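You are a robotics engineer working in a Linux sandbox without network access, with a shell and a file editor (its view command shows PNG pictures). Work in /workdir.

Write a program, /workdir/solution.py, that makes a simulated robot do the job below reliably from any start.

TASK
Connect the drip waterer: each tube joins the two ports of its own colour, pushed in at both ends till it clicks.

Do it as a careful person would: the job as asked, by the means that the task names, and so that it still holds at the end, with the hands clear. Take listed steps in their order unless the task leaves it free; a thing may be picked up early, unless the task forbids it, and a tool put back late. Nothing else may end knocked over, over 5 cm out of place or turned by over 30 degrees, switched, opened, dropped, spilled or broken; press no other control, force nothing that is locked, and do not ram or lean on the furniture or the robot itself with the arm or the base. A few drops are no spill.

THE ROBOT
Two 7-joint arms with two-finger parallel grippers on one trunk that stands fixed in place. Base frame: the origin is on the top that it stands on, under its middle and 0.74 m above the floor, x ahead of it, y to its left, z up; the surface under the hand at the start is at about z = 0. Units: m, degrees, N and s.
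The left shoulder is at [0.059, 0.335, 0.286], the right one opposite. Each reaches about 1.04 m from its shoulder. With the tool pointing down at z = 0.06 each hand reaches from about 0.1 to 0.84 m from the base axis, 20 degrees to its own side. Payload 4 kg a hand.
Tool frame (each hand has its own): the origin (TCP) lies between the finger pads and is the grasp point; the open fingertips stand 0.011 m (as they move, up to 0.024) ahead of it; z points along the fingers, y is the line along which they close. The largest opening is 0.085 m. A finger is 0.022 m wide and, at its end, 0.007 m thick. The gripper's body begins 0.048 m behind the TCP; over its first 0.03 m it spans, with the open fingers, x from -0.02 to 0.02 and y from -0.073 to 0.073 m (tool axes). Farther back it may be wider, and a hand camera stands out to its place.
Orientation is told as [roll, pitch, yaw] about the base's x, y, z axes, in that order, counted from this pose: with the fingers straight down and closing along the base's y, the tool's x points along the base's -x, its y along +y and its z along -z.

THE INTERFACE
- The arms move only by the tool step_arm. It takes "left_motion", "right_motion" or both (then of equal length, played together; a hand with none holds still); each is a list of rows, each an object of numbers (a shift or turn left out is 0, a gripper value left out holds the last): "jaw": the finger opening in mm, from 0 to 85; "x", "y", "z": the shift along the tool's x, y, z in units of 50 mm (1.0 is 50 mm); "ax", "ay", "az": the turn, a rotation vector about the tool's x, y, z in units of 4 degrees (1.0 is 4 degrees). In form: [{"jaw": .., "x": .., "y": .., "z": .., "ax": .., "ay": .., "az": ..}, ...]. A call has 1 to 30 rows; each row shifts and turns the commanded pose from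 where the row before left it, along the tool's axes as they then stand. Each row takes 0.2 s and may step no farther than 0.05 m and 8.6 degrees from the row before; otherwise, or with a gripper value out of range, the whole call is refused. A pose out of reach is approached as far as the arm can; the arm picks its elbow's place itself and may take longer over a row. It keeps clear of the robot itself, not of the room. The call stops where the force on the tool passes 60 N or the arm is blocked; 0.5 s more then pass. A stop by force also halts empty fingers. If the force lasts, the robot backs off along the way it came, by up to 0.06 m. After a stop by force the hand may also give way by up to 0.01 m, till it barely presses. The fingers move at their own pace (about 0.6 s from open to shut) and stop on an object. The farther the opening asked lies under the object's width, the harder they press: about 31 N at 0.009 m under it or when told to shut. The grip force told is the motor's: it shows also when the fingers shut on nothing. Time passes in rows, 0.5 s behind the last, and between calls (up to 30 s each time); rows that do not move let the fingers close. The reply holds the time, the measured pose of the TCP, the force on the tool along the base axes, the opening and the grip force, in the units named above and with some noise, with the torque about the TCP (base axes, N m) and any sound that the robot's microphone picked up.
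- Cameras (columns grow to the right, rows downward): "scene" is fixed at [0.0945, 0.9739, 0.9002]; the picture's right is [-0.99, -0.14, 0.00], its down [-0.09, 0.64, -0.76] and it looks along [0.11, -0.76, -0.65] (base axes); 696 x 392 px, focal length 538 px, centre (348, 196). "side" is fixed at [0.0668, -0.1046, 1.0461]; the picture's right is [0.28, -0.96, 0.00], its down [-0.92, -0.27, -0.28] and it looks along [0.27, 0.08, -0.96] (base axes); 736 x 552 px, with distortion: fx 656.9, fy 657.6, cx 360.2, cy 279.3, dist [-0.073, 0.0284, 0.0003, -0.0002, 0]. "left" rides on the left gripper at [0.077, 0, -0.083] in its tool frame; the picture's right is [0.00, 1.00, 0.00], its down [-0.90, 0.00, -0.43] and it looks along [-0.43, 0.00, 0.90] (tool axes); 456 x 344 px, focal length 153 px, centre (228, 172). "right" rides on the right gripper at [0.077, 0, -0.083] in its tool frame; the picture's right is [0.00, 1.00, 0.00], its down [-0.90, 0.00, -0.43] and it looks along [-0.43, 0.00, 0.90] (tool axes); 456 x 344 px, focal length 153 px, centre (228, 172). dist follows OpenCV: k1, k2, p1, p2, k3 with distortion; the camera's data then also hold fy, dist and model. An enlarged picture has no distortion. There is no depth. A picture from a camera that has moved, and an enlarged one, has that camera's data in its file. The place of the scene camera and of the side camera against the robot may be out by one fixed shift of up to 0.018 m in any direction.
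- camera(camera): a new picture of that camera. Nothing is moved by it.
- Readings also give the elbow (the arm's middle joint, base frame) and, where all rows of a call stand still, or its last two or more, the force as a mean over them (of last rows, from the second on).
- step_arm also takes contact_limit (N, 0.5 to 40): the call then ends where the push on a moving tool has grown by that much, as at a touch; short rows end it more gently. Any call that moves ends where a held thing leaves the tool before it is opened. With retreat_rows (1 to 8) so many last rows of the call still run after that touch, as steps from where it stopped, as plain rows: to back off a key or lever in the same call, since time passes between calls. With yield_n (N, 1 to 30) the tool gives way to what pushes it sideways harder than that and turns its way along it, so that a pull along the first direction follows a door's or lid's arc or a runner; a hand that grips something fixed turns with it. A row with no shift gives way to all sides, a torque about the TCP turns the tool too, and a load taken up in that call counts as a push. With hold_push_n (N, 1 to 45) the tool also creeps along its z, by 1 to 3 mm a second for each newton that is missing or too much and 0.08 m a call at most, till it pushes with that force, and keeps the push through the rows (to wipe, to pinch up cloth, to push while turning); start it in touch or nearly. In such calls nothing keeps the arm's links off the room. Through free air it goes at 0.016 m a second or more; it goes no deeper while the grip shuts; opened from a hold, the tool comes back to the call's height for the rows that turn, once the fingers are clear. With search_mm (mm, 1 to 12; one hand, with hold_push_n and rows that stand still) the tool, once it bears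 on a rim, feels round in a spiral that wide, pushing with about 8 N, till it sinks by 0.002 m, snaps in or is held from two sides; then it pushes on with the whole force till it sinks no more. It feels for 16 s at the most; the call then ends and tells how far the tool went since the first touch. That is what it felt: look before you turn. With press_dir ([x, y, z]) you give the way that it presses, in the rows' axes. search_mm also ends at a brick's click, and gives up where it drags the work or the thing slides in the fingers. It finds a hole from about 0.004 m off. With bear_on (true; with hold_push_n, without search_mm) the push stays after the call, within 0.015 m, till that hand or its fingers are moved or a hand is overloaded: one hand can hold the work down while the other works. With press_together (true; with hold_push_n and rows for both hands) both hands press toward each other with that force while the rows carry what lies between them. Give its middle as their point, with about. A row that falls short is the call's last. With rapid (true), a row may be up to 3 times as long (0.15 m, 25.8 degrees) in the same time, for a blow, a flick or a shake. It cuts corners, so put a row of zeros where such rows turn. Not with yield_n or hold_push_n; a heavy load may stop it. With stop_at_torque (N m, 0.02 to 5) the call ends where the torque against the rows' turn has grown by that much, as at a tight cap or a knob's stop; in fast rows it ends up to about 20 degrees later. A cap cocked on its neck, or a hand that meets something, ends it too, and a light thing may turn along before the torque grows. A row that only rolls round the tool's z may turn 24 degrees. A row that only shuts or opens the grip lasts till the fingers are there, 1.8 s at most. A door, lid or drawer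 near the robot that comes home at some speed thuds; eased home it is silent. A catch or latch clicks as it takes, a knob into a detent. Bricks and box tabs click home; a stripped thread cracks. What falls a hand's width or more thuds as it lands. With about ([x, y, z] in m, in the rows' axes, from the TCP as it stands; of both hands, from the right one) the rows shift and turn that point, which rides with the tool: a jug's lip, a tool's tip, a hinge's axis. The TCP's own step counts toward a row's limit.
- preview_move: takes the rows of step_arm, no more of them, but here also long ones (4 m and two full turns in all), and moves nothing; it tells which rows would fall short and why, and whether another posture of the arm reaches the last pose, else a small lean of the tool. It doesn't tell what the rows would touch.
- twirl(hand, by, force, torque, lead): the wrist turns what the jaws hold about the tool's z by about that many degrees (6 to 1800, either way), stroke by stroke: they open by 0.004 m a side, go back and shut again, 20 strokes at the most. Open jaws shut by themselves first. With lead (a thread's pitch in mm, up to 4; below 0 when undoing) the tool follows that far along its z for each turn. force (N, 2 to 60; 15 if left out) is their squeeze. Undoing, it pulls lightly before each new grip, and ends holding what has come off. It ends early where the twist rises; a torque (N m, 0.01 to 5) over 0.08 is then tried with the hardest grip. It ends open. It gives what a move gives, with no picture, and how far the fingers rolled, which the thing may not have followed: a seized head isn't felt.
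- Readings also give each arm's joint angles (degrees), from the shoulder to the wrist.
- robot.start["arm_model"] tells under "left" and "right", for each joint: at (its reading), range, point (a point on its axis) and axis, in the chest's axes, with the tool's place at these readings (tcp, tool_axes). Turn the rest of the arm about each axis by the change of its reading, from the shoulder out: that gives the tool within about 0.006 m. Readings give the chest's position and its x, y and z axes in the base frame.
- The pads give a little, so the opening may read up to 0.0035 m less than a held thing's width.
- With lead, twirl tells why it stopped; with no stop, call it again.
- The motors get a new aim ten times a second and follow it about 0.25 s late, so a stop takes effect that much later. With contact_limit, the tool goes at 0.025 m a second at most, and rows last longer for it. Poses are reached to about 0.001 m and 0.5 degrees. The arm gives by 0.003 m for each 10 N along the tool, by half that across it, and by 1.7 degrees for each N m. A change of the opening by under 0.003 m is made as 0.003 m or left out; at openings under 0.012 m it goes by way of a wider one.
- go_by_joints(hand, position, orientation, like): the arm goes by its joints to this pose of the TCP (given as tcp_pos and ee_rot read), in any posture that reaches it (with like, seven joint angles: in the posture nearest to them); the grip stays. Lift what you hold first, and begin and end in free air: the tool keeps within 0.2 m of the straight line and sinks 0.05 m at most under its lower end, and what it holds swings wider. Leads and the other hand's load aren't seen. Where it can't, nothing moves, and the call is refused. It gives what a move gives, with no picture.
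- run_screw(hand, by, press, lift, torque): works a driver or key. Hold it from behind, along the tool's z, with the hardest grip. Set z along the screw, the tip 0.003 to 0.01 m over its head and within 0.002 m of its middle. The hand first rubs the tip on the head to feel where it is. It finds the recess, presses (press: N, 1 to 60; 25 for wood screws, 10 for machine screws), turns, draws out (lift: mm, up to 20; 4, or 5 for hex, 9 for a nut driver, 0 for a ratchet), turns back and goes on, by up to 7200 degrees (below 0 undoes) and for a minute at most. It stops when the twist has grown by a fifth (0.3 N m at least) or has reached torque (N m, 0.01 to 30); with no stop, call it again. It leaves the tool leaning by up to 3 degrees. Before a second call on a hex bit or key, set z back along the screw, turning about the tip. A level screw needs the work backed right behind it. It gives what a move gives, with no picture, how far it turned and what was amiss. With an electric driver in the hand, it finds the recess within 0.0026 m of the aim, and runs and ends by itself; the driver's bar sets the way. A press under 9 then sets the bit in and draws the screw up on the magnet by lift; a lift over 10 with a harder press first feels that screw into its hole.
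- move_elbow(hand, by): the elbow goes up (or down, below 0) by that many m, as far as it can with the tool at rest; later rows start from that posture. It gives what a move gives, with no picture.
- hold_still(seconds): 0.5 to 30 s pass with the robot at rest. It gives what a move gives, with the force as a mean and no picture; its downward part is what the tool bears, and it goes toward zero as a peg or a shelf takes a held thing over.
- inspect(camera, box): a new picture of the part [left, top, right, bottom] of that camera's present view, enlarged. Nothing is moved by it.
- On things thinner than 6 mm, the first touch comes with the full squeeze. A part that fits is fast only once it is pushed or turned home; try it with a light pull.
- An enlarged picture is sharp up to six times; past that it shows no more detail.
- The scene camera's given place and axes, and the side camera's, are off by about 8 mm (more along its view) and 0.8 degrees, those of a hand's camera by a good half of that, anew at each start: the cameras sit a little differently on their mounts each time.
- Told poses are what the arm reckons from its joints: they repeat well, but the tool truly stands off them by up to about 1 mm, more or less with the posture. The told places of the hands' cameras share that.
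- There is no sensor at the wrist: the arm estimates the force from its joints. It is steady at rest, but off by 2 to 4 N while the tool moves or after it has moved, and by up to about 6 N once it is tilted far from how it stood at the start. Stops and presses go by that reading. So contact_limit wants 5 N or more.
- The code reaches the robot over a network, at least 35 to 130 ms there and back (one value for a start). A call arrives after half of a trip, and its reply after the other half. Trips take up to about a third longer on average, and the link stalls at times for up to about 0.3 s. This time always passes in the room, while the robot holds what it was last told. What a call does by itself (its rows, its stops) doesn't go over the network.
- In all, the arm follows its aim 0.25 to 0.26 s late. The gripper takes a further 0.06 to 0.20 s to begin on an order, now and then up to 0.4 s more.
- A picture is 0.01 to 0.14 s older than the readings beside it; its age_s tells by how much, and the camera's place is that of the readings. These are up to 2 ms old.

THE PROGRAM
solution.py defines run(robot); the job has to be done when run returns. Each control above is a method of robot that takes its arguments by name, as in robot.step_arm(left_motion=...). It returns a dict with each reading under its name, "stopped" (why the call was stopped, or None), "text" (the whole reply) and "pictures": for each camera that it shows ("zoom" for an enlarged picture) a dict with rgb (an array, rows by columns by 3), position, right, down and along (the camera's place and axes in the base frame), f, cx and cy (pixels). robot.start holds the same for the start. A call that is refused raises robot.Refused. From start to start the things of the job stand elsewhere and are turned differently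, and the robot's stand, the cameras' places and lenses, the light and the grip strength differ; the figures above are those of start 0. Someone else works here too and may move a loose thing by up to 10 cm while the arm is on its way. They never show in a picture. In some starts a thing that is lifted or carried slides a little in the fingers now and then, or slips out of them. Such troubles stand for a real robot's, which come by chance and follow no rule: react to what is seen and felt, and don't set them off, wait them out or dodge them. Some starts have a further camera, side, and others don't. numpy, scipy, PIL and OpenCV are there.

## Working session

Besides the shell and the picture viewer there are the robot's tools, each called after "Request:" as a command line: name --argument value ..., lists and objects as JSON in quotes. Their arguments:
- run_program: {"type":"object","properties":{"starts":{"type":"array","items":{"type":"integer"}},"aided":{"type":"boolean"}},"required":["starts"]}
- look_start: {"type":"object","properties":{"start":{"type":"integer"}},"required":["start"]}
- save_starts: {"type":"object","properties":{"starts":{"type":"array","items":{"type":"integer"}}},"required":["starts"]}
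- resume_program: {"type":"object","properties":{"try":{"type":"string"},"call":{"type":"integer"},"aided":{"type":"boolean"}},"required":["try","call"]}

Start 0 reads:
time: 0.0
left_tcp_pos: [0.4177, 0.1922, 0.2755]
left_ee_rot: [0.0, 0.0, 0.0]
left_force: [0.0, 0.0, 0.0]
left_torque: [0.0, 0.0, 0.0]
left_opening: 0.0851
left_grasp_force: 0.0
left_joint angles: [-5.7, 15.3, -33.9, 97.7, 9.0, 69.8, 149.6]
left_elbow: [0.166, 0.3469, 0.6933]
right_tcp_pos: [0.4269, -0.1708, 0.3569]
right_ee_rot: [0.0, 0.0, 0.0]
right_force: [0.0, 0.0, 0.0]
right_torque: [0.0, 0.0, 0.0]
right_opening: 0.0851
right_grasp_force: 0.0
right_joint angles: [-10.1, 16.9, -45.8, 82.6, 12.1, 85.5, 144.6]
right_elbow: [0.1748, -0.3579, 0.69]
chest position: [0.0, 0.0001, 0.286]
chest axes: [[1.0, 0.0, 0.0], [0.0, 1.0, 0.0], [0.0, 0.0, 1.0]]
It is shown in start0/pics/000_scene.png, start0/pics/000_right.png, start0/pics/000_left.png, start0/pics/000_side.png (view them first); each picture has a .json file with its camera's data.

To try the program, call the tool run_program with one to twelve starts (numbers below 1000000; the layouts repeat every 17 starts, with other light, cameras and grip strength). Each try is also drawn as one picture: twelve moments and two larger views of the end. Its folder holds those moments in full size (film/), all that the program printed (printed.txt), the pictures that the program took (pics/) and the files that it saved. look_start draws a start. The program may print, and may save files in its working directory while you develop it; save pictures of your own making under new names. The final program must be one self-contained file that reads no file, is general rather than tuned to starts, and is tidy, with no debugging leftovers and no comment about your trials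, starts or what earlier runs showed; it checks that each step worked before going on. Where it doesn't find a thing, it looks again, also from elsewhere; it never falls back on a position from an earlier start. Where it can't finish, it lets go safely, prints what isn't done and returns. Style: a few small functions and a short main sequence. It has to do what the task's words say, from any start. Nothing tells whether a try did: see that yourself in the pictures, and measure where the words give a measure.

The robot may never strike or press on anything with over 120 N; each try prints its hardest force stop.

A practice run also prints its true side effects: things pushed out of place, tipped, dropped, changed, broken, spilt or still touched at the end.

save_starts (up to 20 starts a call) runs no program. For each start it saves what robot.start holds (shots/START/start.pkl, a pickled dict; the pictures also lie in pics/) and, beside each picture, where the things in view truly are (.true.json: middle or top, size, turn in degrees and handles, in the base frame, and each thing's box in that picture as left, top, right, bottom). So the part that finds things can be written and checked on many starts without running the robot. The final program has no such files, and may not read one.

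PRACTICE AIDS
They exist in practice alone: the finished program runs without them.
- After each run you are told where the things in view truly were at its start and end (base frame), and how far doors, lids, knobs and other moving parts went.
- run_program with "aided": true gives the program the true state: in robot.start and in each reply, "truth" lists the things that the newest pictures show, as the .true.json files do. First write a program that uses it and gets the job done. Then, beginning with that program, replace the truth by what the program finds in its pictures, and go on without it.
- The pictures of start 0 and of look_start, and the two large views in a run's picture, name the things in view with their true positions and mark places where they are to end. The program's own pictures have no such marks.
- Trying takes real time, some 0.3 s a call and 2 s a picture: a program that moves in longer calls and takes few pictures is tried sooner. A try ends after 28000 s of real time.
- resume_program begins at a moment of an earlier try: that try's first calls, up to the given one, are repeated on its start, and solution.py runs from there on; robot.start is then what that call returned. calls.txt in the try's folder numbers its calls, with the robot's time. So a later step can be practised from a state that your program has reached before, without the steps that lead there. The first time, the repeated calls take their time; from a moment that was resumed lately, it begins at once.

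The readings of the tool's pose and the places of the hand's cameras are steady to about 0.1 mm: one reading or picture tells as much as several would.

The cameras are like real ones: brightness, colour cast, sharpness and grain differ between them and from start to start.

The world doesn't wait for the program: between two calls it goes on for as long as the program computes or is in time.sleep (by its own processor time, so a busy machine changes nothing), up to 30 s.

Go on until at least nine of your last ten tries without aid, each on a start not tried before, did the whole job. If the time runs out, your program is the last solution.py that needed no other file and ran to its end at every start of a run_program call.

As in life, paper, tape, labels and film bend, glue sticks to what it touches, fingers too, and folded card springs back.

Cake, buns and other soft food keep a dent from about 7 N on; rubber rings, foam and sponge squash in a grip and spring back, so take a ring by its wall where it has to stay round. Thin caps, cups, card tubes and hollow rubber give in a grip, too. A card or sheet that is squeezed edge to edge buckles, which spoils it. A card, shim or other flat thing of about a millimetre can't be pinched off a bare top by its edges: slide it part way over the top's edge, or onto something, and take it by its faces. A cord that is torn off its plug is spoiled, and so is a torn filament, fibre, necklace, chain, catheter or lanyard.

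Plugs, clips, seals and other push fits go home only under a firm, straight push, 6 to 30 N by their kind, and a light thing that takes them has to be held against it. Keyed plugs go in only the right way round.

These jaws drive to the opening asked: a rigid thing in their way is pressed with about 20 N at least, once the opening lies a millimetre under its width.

```bash
cd /workdir; ls -laR . | head -50; for f in start0/pics/*.json; do echo $f; cat $f; echo; done; nproc; free -g; python3 -c "import numpy, scipy, cv2, PIL; print(numpy.__version__, scipy.__version__, cv2.__version__, PIL.__version__)"; python3 --version
```

```text
.:
total 16
drwxr-xr-x  4 agent agent 4096 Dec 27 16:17 .
drwxr-xr-x 22 root  root  4096 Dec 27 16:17 ..
drwxr-xr-x  2 agent agent 4096 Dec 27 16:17 pics
drwxr-xr-x  3 agent agent 4096 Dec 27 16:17 start0

./pics:
total 8
drwxr-xr-x 2 agent agent 4096 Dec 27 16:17 .
drwxr-xr-x 4 agent agent 4096 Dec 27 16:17 ..

./start0:
total 12
drwxr-xr-x 3 agent agent 4096 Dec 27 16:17 .
drwxr-xr-x 4 agent agent 4096 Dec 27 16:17 ..
drwxr-xr-x 2 agent agent 4096 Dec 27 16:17 pics

./start0/pics:
total 1428
drwxr-xr-x 2 agent agent   4096 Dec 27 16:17 .
drwxr-xr-x 3 agent agent   4096 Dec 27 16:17 ..
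-rw-r--r-- 1 agent agent    195 Jan  1  1970 000_left.json
-rw-r--r-- 1 agent agent 228472 Jan  1  1970 000_left.png
-rw-r--r-- 1 agent agent    194 Jan  1  1970 000_right.json
-rw-r--r-- 1 agent agent 223918 Jan  1  1970 000_right.png
-rw-r--r-- 1 agent agent    198 Jan  1  1970 000_scene.json
-rw-r--r-- 1 agent agent 396751 Jan  1  1970 000_scene.png
-rw-r--r-- 1 agent agent    275 Jan  1  1970 000_side.json
-rw-r--r-- 1 agent agent 585050 Jan  1  1970 000_side.png
start0/pics/000_left.json
{"position": [0.3404, 0.1919, 0.3583], "right": [0.0005, 1.0, 0.0006], "down": [0.9029, -0.0007, 0.4298], "along": [0.4298, 0.0003, -0.9029], "f": 153.1, "cx": 228.0, "cy": 172.0, "age_s": 0.044}
start0/pics/000_right.json
{"position": [0.3501, -0.17, 0.4407], "right": [0.0011, 1.0, 0.0009], "down": [0.9027, -0.0014, 0.4303], "along": [0.4303, 0.0004, -0.9027], "f": 153.1, "cx": 228.0, "cy": 172.0, "age_s": 0.021}
start0/pics/000_scene.json
{"position": [0.0945, 0.9739, 0.9002], "right": [-0.9904, -0.1379, 0.0], "down": [-0.089, 0.6393, -0.7637], "along": [0.1054, -0.7564, -0.6455], "f": 538.5, "cx": 348.0, "cy": 196.0, "age_s": 0.027}
start0/pics/000_side.json
{"position": [0.0668, -0.1046, 1.0461], "right": [0.2848, -0.9586, 0.0], "down": [-0.9192, -0.273, -0.2838], "along": [0.272, 0.0808, -0.9589], "f": 656.9, "cx": 360.2, "cy": 279.3, "fy": 657.6, "dist": [-0.073, 0.0284, 0.0003, -0.0002, 0], "model": "radial", "age_s": 0.045}
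2
               total        used        free      shared  buff/cache   available
Mem:               3           0           3           0           0           3
Swap:              0           0           0
2.3.5 1.16.1 4.12.0 12.3.0
Python 3.13.15
```

View /workdir/start0/pics/000_scene.png

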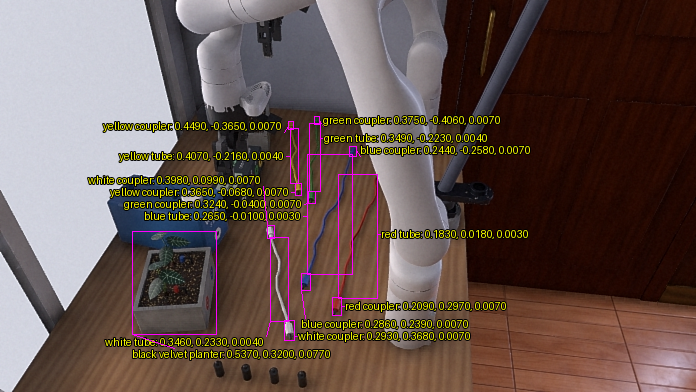

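View /workdir/start0/pics/000_side.png

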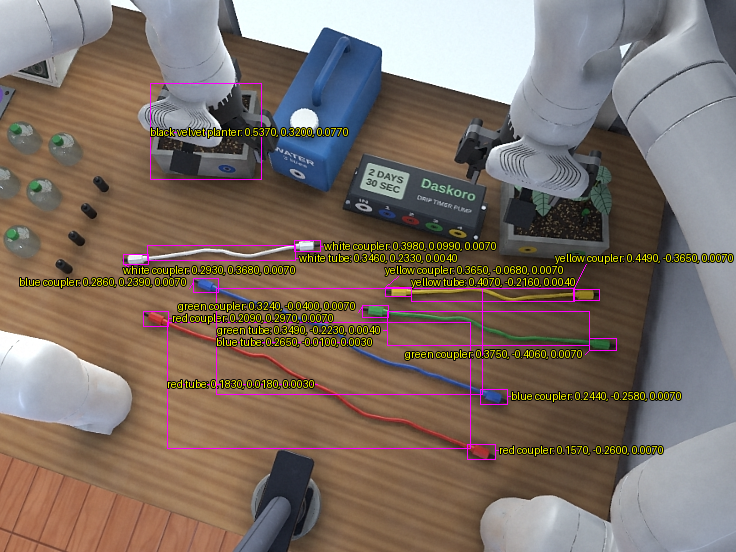

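View /workdir/start0/pics/000_left.png

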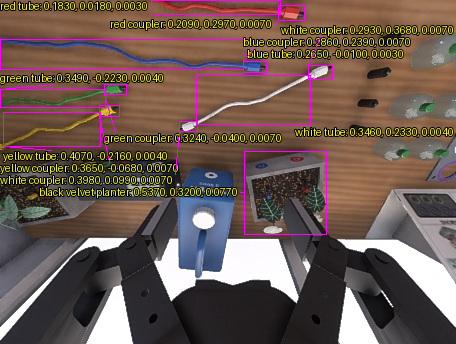

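View /workdir/start0/pics/000_right.png

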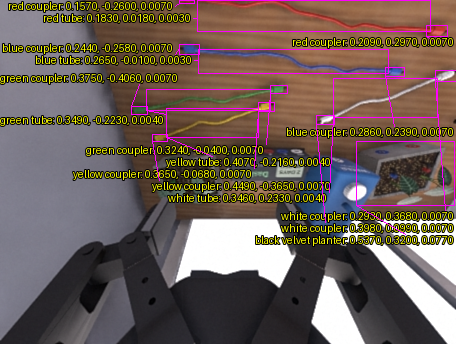

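Request:
save_starts --starts '[0,1,2,3,4,5,6,7,8,9,10,11,12,13,14,15,16]'

```text
shots/0: start.pkl, pics/000_scene.true.json, pics/000_right.true.json, pics/000_left.true.json, pics/000_side.true.json
shots/1: start.pkl, pics/000_scene.true.json, pics/000_right.true.json, pics/000_left.true.json, pics/000_side.true.json
shots/2: start.pkl, pics/000_scene.true.json, pics/000_right.true.json, pics/000_left.true.json, pics/000_side.true.json
shots/3: start.pkl, pics/000_scene.true.json, pics/000_right.true.json, pics/000_left.true.json, pics/000_side.true.json
shots/4: start.pkl, pics/000_scene.true.json, pics/000_right.true.json, pics/000_left.true.json, pics/000_side.true.json
shots/5: start.pkl, pics/000_scene.true.json, pics/000_right.true.json, pics/000_left.true.json, pics/000_side.true.json
shots/6: start.pkl, pics/000_scene.true.json, pics/000_right.true.json, pics/000_left.true.json, pics/000_side.true.json
shots/7: start.pkl, pics/000_scene.true.json, pics/000_right.true.json, pics/000_left.true.json, pics/000_side.true.json
shots/8: start.pkl, pics/000_scene.true.json, pics/000_right.true.json, pics/000_left.true.json, pics/000_side.true.json
shots/9: start.pkl, pics/000_scene.true.json, pics/000_right.true.json, pics/000_left.true.json, pics/000_side.true.json
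shots/10: start.pkl, pics/000_scene.true.json, pics/000_right.true.json, pics/000_left.true.json, pics/000_side.true.json
shots/11: start.pkl, pics/000_scene.true.json, pics/000_right.true.json, pics/000_left.true.json, pics/000_side.true.json
shots/12: start.pkl, pics/000_scene.true.json, pics/000_right.true.json, pics/000_left.true.json, pics/000_side.true.json
shots/13: start.pkl, pics/000_scene.true.json, pics/000_right.true.json, pics/000_left.true.json, pics/000_side.true.json
shots/14: start.pkl, pics/000_scene.true.json, pics/000_right.true.json, pics/000_left.true.json, pics/000_side.true.json
shots/15: start.pkl, pics/000_scene.true.json, pics/000_right.true.json, pics/000_left.true.json, pics/000_side.true.json
shots/16: start.pkl, pics/000_scene.true.json, pics/000_right.true.json, pics/000_left.true.json, pics/000_side.true.json
```

```bash
cd /workdir; ls -R shots/0 shots/1; cat shots/0/pics/000_side.true.json; echo; python3 -c "
import pickle
d=pickle.load(open('shots/0/start.pkl','rb'))
for k,v in d.items():
    if k=='pictures':
        for c,p in v.items(): print(c,{a:(b.shape if a=='rgb' else b) for a,b in p.items()})
    else: print(k,repr(v))
"
```

```text
shots/0:
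pics
start.pkl

shots/0/pics:
000_left.json
000_left.png
000_left.true.json
000_right.json
000_right.png
000_right.true.json
000_scene.json
000_scene.png
000_scene.true.json
000_side.json
000_side.png
000_side.true.json

shots/1:
pics
start.pkl

shots/1/pics:
000_left.json
000_left.png
000_left.true.json
000_right.json
000_right.png
000_right.true.json
000_scene.json
000_scene.png
000_scene.true.json
000_side.json
000_side.png
000_side.true.json
{"time_s": 0.0, "things": [{"name": "red tube", "centre": [0.183, 0.018, 0.003], "corners": [[0.158, -0.24, 0.007], [0.158, -0.24, 0.007], [0.207, 0.277, 0.007], [0.207, 0.277, 0.007]], "top_z": 0.007, "box": [167, 322, 470, 448]}, {"name": "red coupler", "centre": [0.209, 0.297, 0.007], "size": [0.015, 0.015, 0.043], "yaw": -7.0, "tilt": 90, "foot_top_z": [0.0, 0.015], "box": [143, 311, 168, 326]}, {"name": "red coupler", "centre": [0.157, -0.26, 0.007], "size": [0.015, 0.015, 0.043], "yaw": -8.0, "tilt": 90, "foot_top_z": [0.0, 0.015], "box": [467, 444, 495, 459]}, {"name": "blue tube", "centre": [0.265, -0.01, 0.003], "corners": [[0.246, -0.239, 0.007], [0.246, -0.239, 0.007], [0.284, 0.22, 0.007], [0.284, 0.22, 0.007]], "top_z": 0.007, "box": [216, 288, 482, 394]}, {"name": "blue coupler", "centre": [0.286, 0.239, 0.007], "size": [0.015, 0.015, 0.043], "yaw": -7.0, "tilt": 90, "foot_top_z": [0.0, 0.015], "box": [193, 278, 218, 292]}, {"name": "blue coupler", "centre": [0.244, -0.258, 0.007], "size": [0.015, 0.015, 0.043], "yaw": -7.0, "tilt": 90, "foot_top_z": [0.0, 0.015], "box": [480, 389, 507, 404]}, {"name": "green tube", "centre": [0.349, -0.223, 0.004], "corners": [[0.327, -0.06, 0.007], [0.372, -0.387, 0.007], [0.372, -0.387, 0.007], [0.327, -0.06, 0.007]], "top_z": 0.007, "box": [387, 311, 589, 345]}, {"name": "green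 coupler", "centre": [0.324, -0.04, 0.007], "size": [0.015, 0.015, 0.043], "yaw": 6.0, "tilt": 90, "foot_top_z": [0.0, 0.015], "box": [362, 305, 388, 317]}, {"name": "green coupler", "centre": [0.375, -0.406, 0.007], "size": [0.015, 0.015, 0.043], "yaw": 6.0, "tilt": 90, "foot_top_z": [0.0, 0.015], "box": [589, 338, 616, 350]}, {"name": "yellow tube", "centre": [0.407, -0.216, 0.004], "corners": [[0.37, -0.086, 0.007], [0.444, -0.346, 0.007], [0.444, -0.346, 0.007], [0.37, -0.086, 0.007]], "top_z": 0.007, "box": [411, 288, 574, 301]}, {"name": "yellow coupler", "centre": [0.365, -0.068, 0.007], "size": [0.015, 0.015, 0.043], "yaw": 15.0, "tilt": 90, "foot_top_z": [0.0, 0.015], "box": [385, 287, 411, 296]}, {"name": "yellow coupler", "centre": [0.449, -0.365, 0.007], "size": [0.015, 0.015, 0.043], "yaw": 15.0, "tilt": 90, "foot_top_z": [0.0, 0.015], "box": [573, 289, 599, 300]}, {"name": "white tube", "centre": [0.346, 0.233, 0.004], "corners": [[0.3, 0.35, 0.007], [0.391, 0.117, 0.007], [0.391, 0.117, 0.007], [0.3, 0.35, 0.007]], "top_z": 0.007, "box": [147, 245, 295, 260]}, {"name": "white coupler", "centre": [0.293, 0.368, 0.007], "size": [0.015, 0.015, 0.043], "yaw": 20.0, "tilt": 90, "foot_top_z": [0.0, 0.015], "box": [123, 254, 148, 264]}, {"name": "white coupler", "centre": [0.398, 0.099, 0.007], "size": [0.015, 0.015, 0.043], "yaw": 20.0, "tilt": 90, "foot_top_z": [0.0, 0.015], "box": [294, 240, 320, 251]}, {"name": "black velvet planter", "centre": [0.537, 0.32, 0.077], "size": [0.16, 0.13, 0.153], "yaw": -78.0, "tilt": 0, "foot_top_z": [0.0, 0.153], "box": [150, 83, 261, 179]}]}
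stopped None
text 'time: 0.0\nleft_tcp_pos: [0.4177, 0.1922, 0.2755]\nleft_ee_rot: [0.0, 0.0, 0.0]\nleft_force: [0.0, 0.0, 0.0]\nleft_torque: [0.0, 0.0, 0.0]\nleft_opening: 0.0851\nleft_grasp_force: 0.0\nleft_joint angles: [-5.7, 15.3, -33.9, 97.7, 9.0, 69.8, 149.6]\nleft_elbow: [0.166, 0.3469, 0.6933]\nright_tcp_pos: [0.4269, -0.1708, 0.3569]\nright_ee_rot: [0.0, 0.0, 0.0]\nright_force: [0.0, 0.0, 0.0]\nright_torque: [0.0, 0.0, 0.0]\nright_opening: 0.0851\nright_grasp_force: 0.0\nright_joint angles: [-10.1, 16.9, -45.8, 82.6, 12.1, 85.5, 144.6]\nright_elbow: [0.1748, -0.3579, 0.69]\nchest position: [0.0, 0.0001, 0.286]\nchest axes: [[1.0, 0.0, 0.0], [0.0, 1.0, 0.0], [0.0, 0.0, 1.0]]'
time 0.0
left_tcp_pos [0.4177, 0.1922, 0.2755]
left_ee_rot [0.0, 0.0, 0.0]
left_force [0.0, 0.0, 0.0]
left_torque [0.0, 0.0, 0.0]
left_opening 0.0851
left_grasp_force 0.0
left_joint angles [-5.7, 15.3, -33.9, 97.7, 9.0, 69.8, 149.6]
left_elbow [0.166, 0.3469, 0.6933]
right_tcp_pos [0.4269, -0.1708, 0.3569]
right_ee_rot [0.0, 0.0, 0.0]
right_force [0.0, 0.0, 0.0]
right_torque [0.0, 0.0, 0.0]
right_opening 0.0851
right_grasp_force 0.0
right_joint angles [-10.1, 16.9, -45.8, 82.6, 12.1, 85.5, 144.6]
right_elbow [0.1748, -0.3579, 0.69]
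chest position [0.0, 0.0001, 0.286]
chest axes [[1.0, 0.0, 0.0], [0.0, 1.0, 0.0], [0.0, 0.0, 1.0]]
scene {'position': array([0.0945, 0.9739, 0.9002]), 'right': array([-0.9904, -0.1379,  0.    ]), 'down': array([-0.089 ,  0.6393, -0.7637]), 'along': array([ 0.1054, -0.7564, -0.6455]), 'f': 538.5, 'cx': 348.0, 'cy': 196.0, 'age_s': 0.027, 'rgb': (392, 696, 3)}
right {'position': array([ 0.3501, -0.17  ,  0.4407]), 'right': array([1.1e-03, 1.0e+00, 9.0e-04]), 'down': array([ 0.9027, -0.0014,  0.4303]), 'along': array([ 4.303e-01,  4.000e-04, -9.027e-01]), 'f': 153.1, 'cx': 228.0, 'cy': 172.0, 'age_s': 0.021, 'rgb': (344, 456, 3)}
left {'position': array([0.3404, 0.1919, 0.3583]), 'right': array([5.e-04, 1.e+00, 6.e-04]), 'down': array([ 9.029e-01, -7.000e-04,  4.298e-01]), 'along': array([ 4.298e-01,  3.000e-04, -9.029e-01]), 'f': 153.1, 'cx': 228.0, 'cy': 172.0, 'age_s': 0.044, 'rgb': (344, 456, 3)}
side {'position': array([ 0.0668, -0.1046,  1.0461]), 'right': array([ 0.2848, -0.9586,  0.    ]), 'down': array([-0.9192, -0.273 , -0.2838]), 'along': array([ 0.272 ,  0.0808, -0.9589]), 'f': 656.9, 'cx': 360.2, 'cy': 279.3, 'fy': 657.6, 'dist': array([-0.073 ,  0.0284,  0.0003, -0.0002,  0.    ]), 'model': 'radial', 'age_s': 0.045, 'rgb': (552, 736, 3)}
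arm_model {'left': {'at': [-5.74, 15.28, -33.9, 97.66, 9.0, 69.8, 149.62], 'range': [[-175.0, 175.0], [-126.0, 126.0], [-175.0, 175.0], [2.0, 145.0], [-175.0, 175.0], [-117.0, 117.0], [-175.0, 175.0]], 'point': [[0.06, 0.33, -0.1283], [0.0595, 0.3353, 0.0], [0.114, 0.3472, 0.203], [0.1663, 0.3472, 0.4069], [0.3322, 0.2427, 0.3358], [0.4179, 0.1924, 0.2992], [0.4178, 0.1922, 0.1318]], 'axis': [[0.0, 0.0, -1.0], [-0.0999, 0.995, 0.0], [0.2622, 0.0263, 0.9647], [0.4523, 0.8797, -0.147], [0.8099, -0.4741, -0.3454], [0.5052, 0.863, -0.0001], [-0.0001, -0.0001, -1.0]], 'slides': [False, False, False, False, False, False, False], 'tcp': [0.4178, 0.1922, -0.0103], 'tool_axes': [[-1.0, -0.0006, 0.0001], [-0.0006, 1.0, -0.0001], [-0.0001, -0.0001, -1.0]]}, 'right': {'at': [-10.12, 16.95, -45.84, 82.62, 12.12, 85.47, 144.57], 'range': [[-175.0, 175.0], [-126.0, 126.0], [-175.0, 175.0], [2.0, 145.0], [-175.0, 175.0], [-117.0, 117.0], [-175.0, 175.0]], 'point': [[0.06, -0.33, -0.1283], [0.0591, -0.3353, 0.0], [0.1183, -0.3523, 0.2013], [0.1752, -0.358, 0.4039], [0.341, -0.2324, 0.3888], [0.4269, -0.1711, 0.3805], [0.4269, -0.1709, 0.2131]], 'axis': [[0.0, 0.0, 1.0], [0.1757, 0.9844, 0.0], [-0.287, 0.0512, -0.9566], [-0.5532, 0.8063, 0.2092], [-0.8124, -0.5778, 0.0785], [-0.5796, 0.8149, -0.0001], [-0.0005, -0.0002, 1.0]], 'slides': [False, False, False, False, False, False, False], 'tcp': [0.427, -0.1709, 0.071], 'tool_axes': [[-1.0, 0.0002, -0.0005], [0.0002, 1.0, 0.0002], [0.0005, 0.0002, -1.0]]}}
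```

```bash
cd /workdir; mkdir -p tmp; cat > tools_montage.py <<'E'
import sys, pickle, numpy as np, cv2
from PIL import Image
def montage(imgs, cols, out, scale=1.0):
    h=max(i.shape[0] for i in imgs); w=max(i.shape[1] for i in imgs)
    rows=(len(imgs)+cols-1)//cols
    M=np.zeros((rows*h,cols*w,3),np.uint8)
    for k,i in enumerate(imgs):
        M[(k//cols)*h:(k//cols)*h+i.shape[0],(k%cols)*w:(k%cols)*w+i.shape[1]]=i
    if scale!=1: M=cv2.resize(M,None,fx=scale,fy=scale,interpolation=cv2.INTER_CUBIC if scale>1 else cv2.INTER_AREA)
    Image.fromarray(M).save(out)
E
python3 -c "
from tools_montage import *
S={s:pickle.load(open(f'shots/{s}/start.pkl','rb')) for s in range(17)}
print([ (s,list(S[s]['pictures'])) for s in S])
for s in S: print(s,S[s]['left_tcp_pos'],S[s]['right_tcp_pos'],S[s]['chest position'],S[s]['pictures']['left']['f'],S[s]['pictures']['left']['rgb'].shape)
def lab(i,s):
    i=i.copy(); cv2.putText(i,str(s),(5,25),0,0.9,(255,255,0),2); return i
side=[lab(S[s]['pictures']['side']['rgb'],s) for s in S if 'side' in S[s]['pictures']]
montage(side[:4],2,'tmp/side_a.png'); montage(side[4:8],2,'tmp/side_b.png')
if len(side)>8: montage(side[8:12],2,'tmp/side_c.png')
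sc=[lab(S[s]['pictures']['scene']['rgb'],s) for s in S]
montage(sc[:6],2,'tmp/scene_a.png');montage(sc[6:12],2,'tmp/scene_b.png');montage(sc[12:],2,'tmp/scene_c.png')
"
```

```text
[(0, ['scene', 'right', 'left', 'side']), (1, ['scene', 'right', 'left', 'side']), (2, ['scene', 'right', 'left', 'side']), (3, ['scene', 'right', 'left', 'side']), (4, ['scene', 'right', 'left', 'side']), (5, ['scene', 'right', 'left', 'side']), (6, ['scene', 'right', 'left', 'side']), (7, ['scene', 'right', 'left', 'side']), (8, ['scene', 'right', 'left', 'side']), (9, ['scene', 'right', 'left', 'side']), (10, ['scene', 'right', 'left', 'side']), (11, ['scene', 'right', 'left', 'side']), (12, ['scene', 'right', 'left', 'side']), (13, ['scene', 'right', 'left', 'side']), (14, ['scene', 'right', 'left', 'side']), (15, ['scene', 'right', 'left', 'side']), (16, ['scene', 'right', 'left', 'side'])]
0 [0.4177, 0.1922, 0.2755] [0.4269, -0.1708, 0.3569] [0.0, 0.0001, 0.286] 153.1 (344, 456, 3)
1 [0.3558, 0.1221, 0.3677] [0.4262, -0.173, 0.3209] [0.0, 0.0001, 0.2858] 153.1 (344, 456, 3)
2 [0.3413, 0.1597, 0.3653] [0.4079, -0.2124, 0.3478] [0.0001, -0.0, 0.2858] 153.1 (344, 456, 3)
3 [0.4285, 0.1656, 0.3688] [0.4938, -0.2263, 0.3007] [0.0, -0.0, 0.2857] 153.1 (344, 456, 3)
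4 [0.4414, 0.1279, 0.3066] [0.4165, -0.1936, 0.3365] [-0.0001, -0.0002, 0.2859] 153.1 (344, 456, 3)
5 [0.4352, 0.1482, 0.3399] [0.3973, -0.2318, 0.3711] [0.0, 0.0001, 0.2857] 153.1 (344, 456, 3)
6 [0.4423, 0.1246, 0.3334] [0.4683, -0.2762, 0.3229] [-0.0001, 0.0, 0.286] 153.1 (344, 456, 3)
7 [0.3605, 0.108, 0.3551] [0.4269, -0.1717, 0.3429] [-0.0001, -0.0001, 0.2859] 153.1 (344, 456, 3)
8 [0.444, 0.12, 0.3007] [0.4314, -0.16, 0.3261] [-0.0, 0.0001, 0.2861] 153.1 (344, 456, 3)
9 [0.4349, 0.15, 0.3568] [0.4314, -0.1573, 0.3473] [-0.0002, 0.0002, 0.2859] 153.1 (344, 456, 3)
10 [0.4293, 0.1646, 0.2996] [0.4162, -0.1953, 0.3444] [0.0001, 0.0001, 0.2858] 153.1 (344, 456, 3)
11 [0.4338, 0.1523, 0.3357] [0.4292, -0.1651, 0.3024] [-0.0001, 0.0001, 0.2859] 153.1 (344, 456, 3)
12 [0.4226, 0.1809, 0.3182] [0.4214, -0.1841, 0.3421] [0.0001, 0.0, 0.2857] 153.1 (344, 456, 3)
13 [0.428, 0.1675, 0.295] [0.4157, -0.1968, 0.3385] [-0.0003, 0.0, 0.2856] 153.1 (344, 456, 3)
14 [0.4347, 0.1497, 0.3165] [0.4983, -0.2171, 0.3042] [0.0002, -0.0001, 0.2856] 153.1 (344, 456, 3)
15 [0.4246, 0.1762, 0.3419] [0.4961, -0.2217, 0.3018] [-0.0, -0.0001, 0.2857] 153.1 (344, 456, 3)
16 [0.5086, 0.1919, 0.2703] [0.4737, -0.2664, 0.2747] [-0.0001, 0.0, 0.2858] 153.1 (344, 456, 3)
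```

View /workdir/tmp/side_a.png

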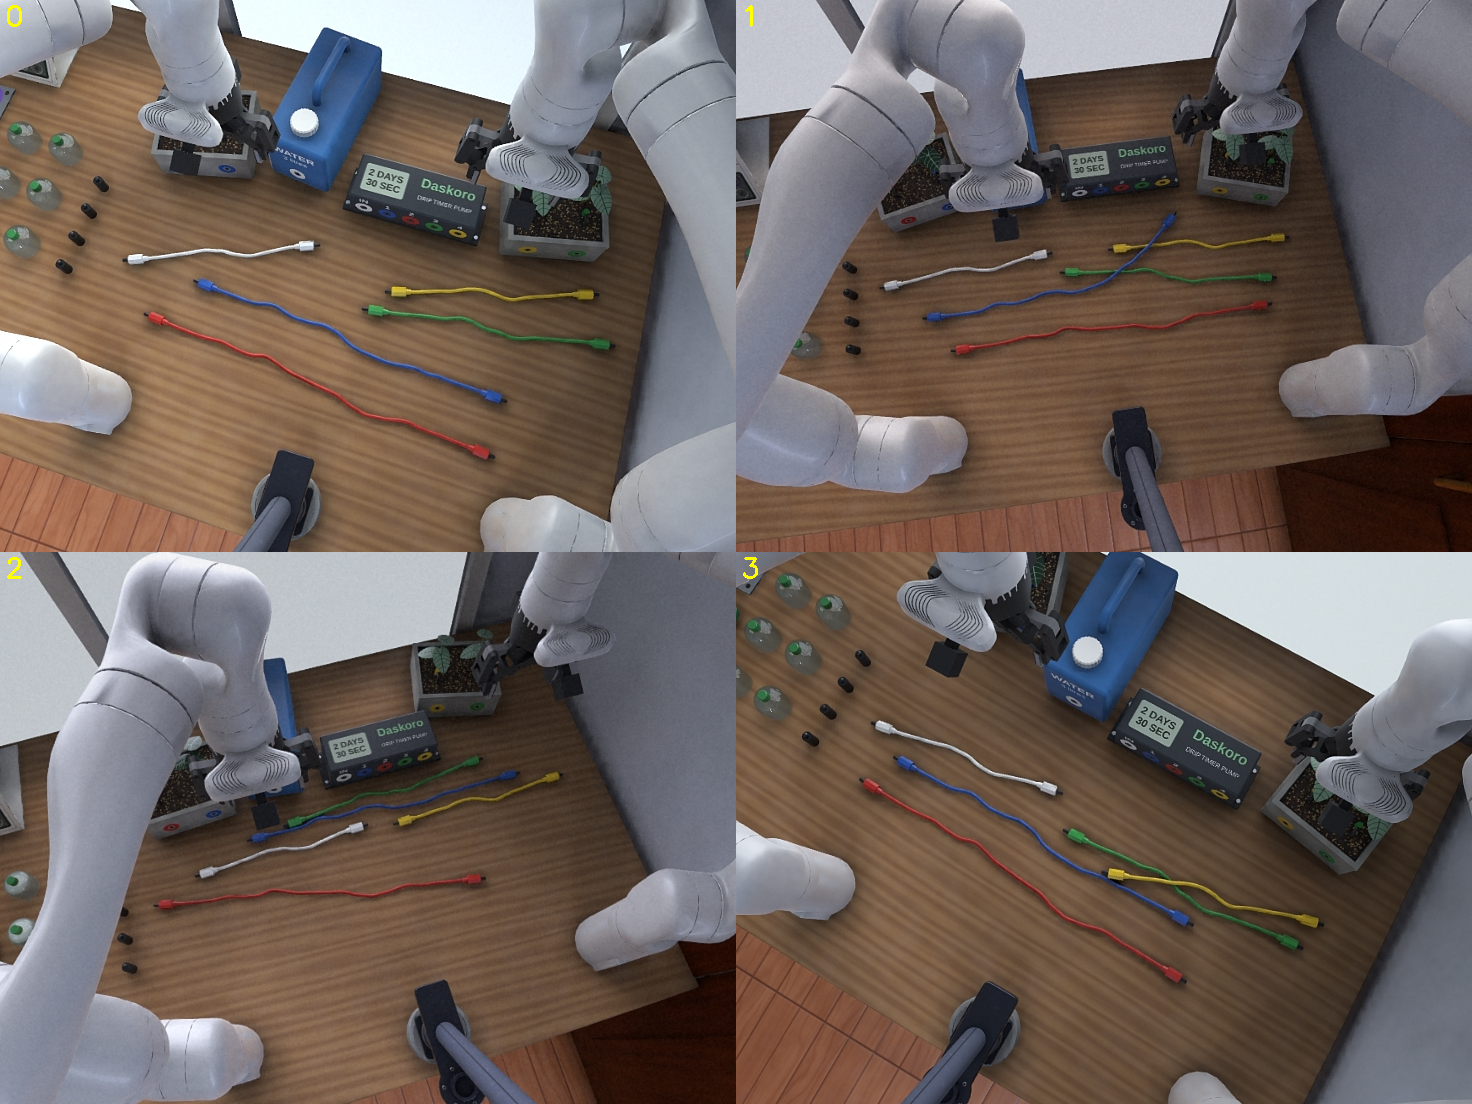

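View /workdir/tmp/side_b.png

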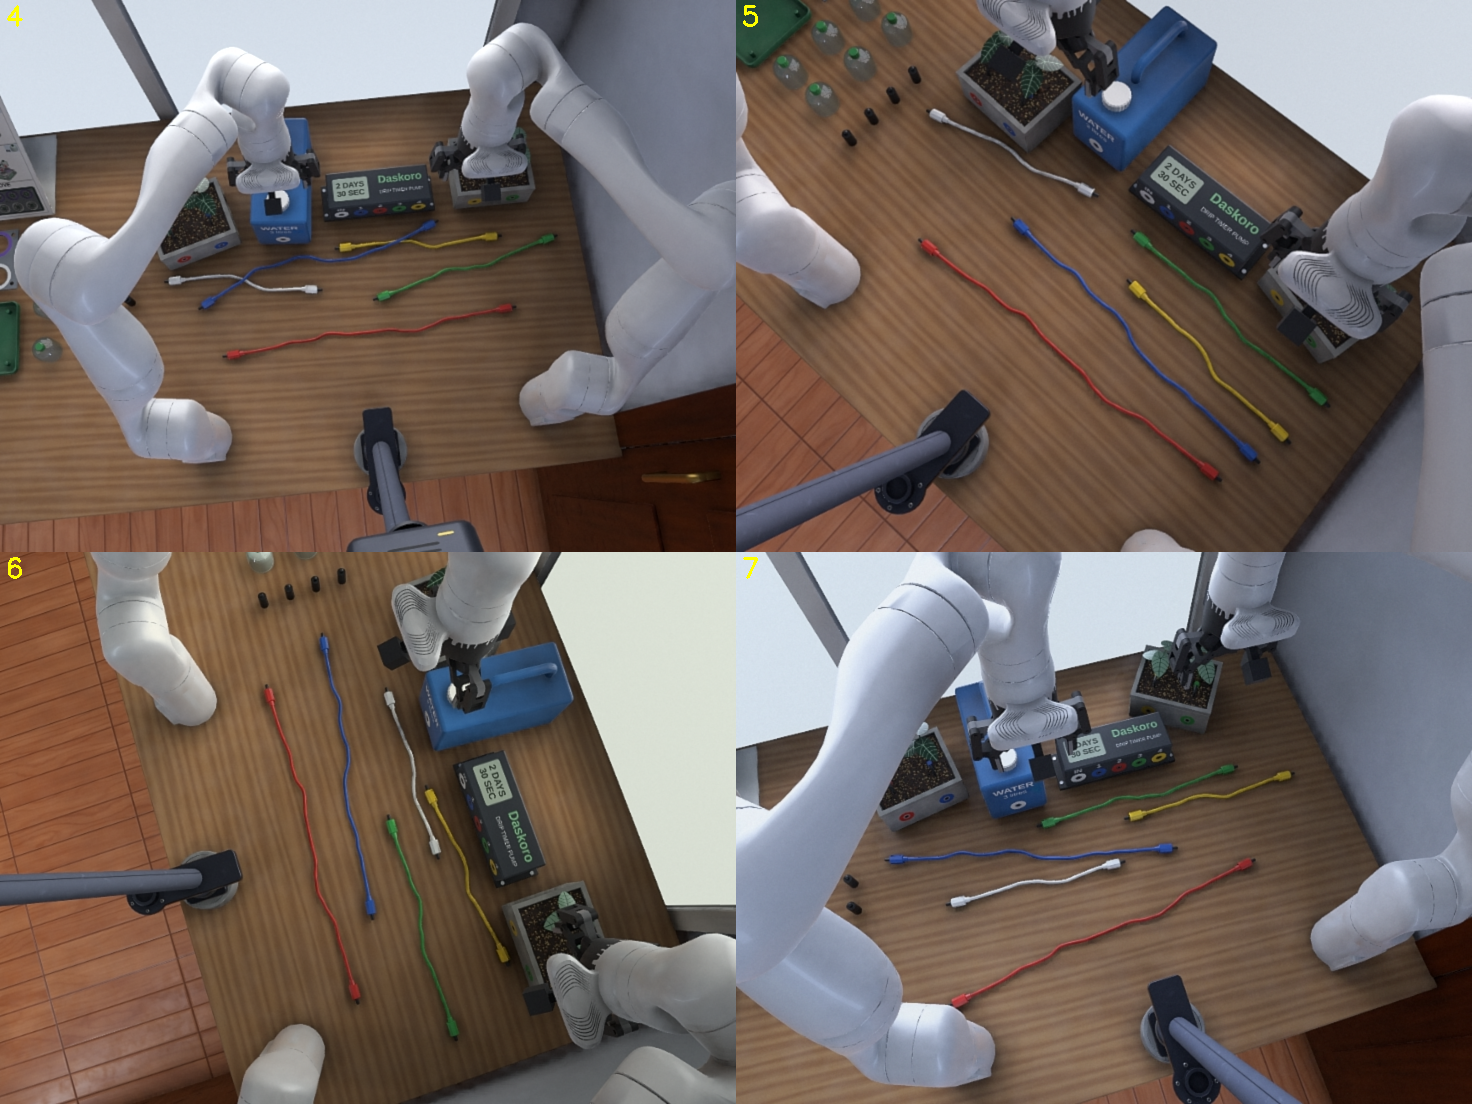

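```bash
cd /workdir; python3 -c "
from tools_montage import *
S={s:pickle.load(open(f'shots/{s}/start.pkl','rb')) for s in range(17)}
def lab(i,s):
    i=i.copy(); cv2.putText(i,str(s),(5,25),0,0.9,(255,255,0),2); return i
side=[lab(S[s]['pictures']['side']['rgb'],s) for s in S]
montage(side[8:17],3,'tmp/side_c.png',0.85)
import json
for s in range(17):
    T={}
    for c in ['side','scene','left','right']:
        for t in json.load(open(f'shots/{s}/pics/000_{c}.true.json'))['things']:
            T[(t['name'],tuple(t['centre']))]=t
    print(s)
    for (n,c),t in sorted(T.items()):
        if 'tube' in n or 'coupler' in n: continue
        print('   ',n,{k:v for k,v in t.items() if k not in('name','box')})
"
```

```text
0
    black velvet planter {'centre': [0.537, 0.32, 0.077], 'size': [0.16, 0.13, 0.153], 'yaw': -78.0, 'tilt': 0, 'foot_top_z': [0.0, 0.153]}
1
    silver dragon planter {'centre': [0.499, -0.298, 0.077], 'size': [0.16, 0.13, 0.153], 'yaw': -107.0, 'tilt': 0, 'foot_top_z': [0.0, 0.153]}
2
    silver dragon planter {'centre': [0.629, -0.247, 0.077], 'size': [0.16, 0.13, 0.153], 'yaw': -103.0, 'tilt': 0, 'foot_top_z': [0.0, 0.153]}
3
    silver dragon planter {'centre': [0.547, -0.295, 0.077], 'size': [0.16, 0.13, 0.153], 'yaw': -101.0, 'tilt': 0, 'foot_top_z': [0.0, 0.153]}
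4
    water canister {'centre': [0.554, 0.139, 0.083], 'size': [0.11, 0.23, 0.166], 'yaw': -95.0, 'tilt': 0, 'foot_top_z': [0.0, 0.166]}
5
    water canister {'centre': [0.61, 0.143, 0.083], 'size': [0.11, 0.23, 0.166], 'yaw': -91.0, 'tilt': 0, 'foot_top_z': [0.0, 0.166]}
6
    silver dragon planter {'centre': [0.543, -0.284, 0.077], 'size': [0.16, 0.13, 0.153], 'yaw': -90.0, 'tilt': 0, 'foot_top_z': [0.0, 0.153]}
7
    water canister {'centre': [0.57, 0.151, 0.083], 'size': [0.11, 0.23, 0.166], 'yaw': -88.0, 'tilt': 0, 'foot_top_z': [0.0, 0.166]}
8
    water canister {'centre': [0.601, 0.134, 0.083], 'size': [0.11, 0.23, 0.166], 'yaw': -94.0, 'tilt': 0, 'foot_top_z': [0.0, 0.166]}
9
    water canister {'centre': [0.602, 0.147, 0.083], 'size': [0.11, 0.23, 0.166], 'yaw': -85.0, 'tilt': 0, 'foot_top_z': [0.0, 0.166]}
10
    water canister {'centre': [0.596, 0.13, 0.083], 'size': [0.11, 0.23, 0.166], 'yaw': -103.0, 'tilt': 0, 'foot_top_z': [0.0, 0.166]}
11
    silver dragon planter {'centre': [0.582, -0.281, 0.077], 'size': [0.16, 0.13, 0.153], 'yaw': -97.0, 'tilt': 0, 'foot_top_z': [0.0, 0.153]}
12
    water canister {'centre': [0.578, 0.129, 0.083], 'size': [0.11, 0.23, 0.166], 'yaw': -103.0, 'tilt': 0, 'foot_top_z': [0.0, 0.166]}
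13
    water canister {'centre': [0.572, 0.139, 0.083], 'size': [0.11, 0.23, 0.166], 'yaw': -89.0, 'tilt': 0, 'foot_top_z': [0.0, 0.166]}
14
    silver dragon planter {'centre': [0.54, -0.278, 0.077], 'size': [0.16, 0.13, 0.153], 'yaw': -89.0, 'tilt': 0, 'foot_top_z': [0.0, 0.153]}
15
    silver dragon planter {'centre': [0.512, -0.278, 0.077], 'size': [0.16, 0.13, 0.153], 'yaw': -105.0, 'tilt': 0, 'foot_top_z': [0.0, 0.153]}
16
    water canister {'centre': [0.555, 0.14, 0.083], 'size': [0.11, 0.23, 0.166], 'yaw': -94.0, 'tilt': 0, 'foot_top_z': [0.0, 0.166]}
```

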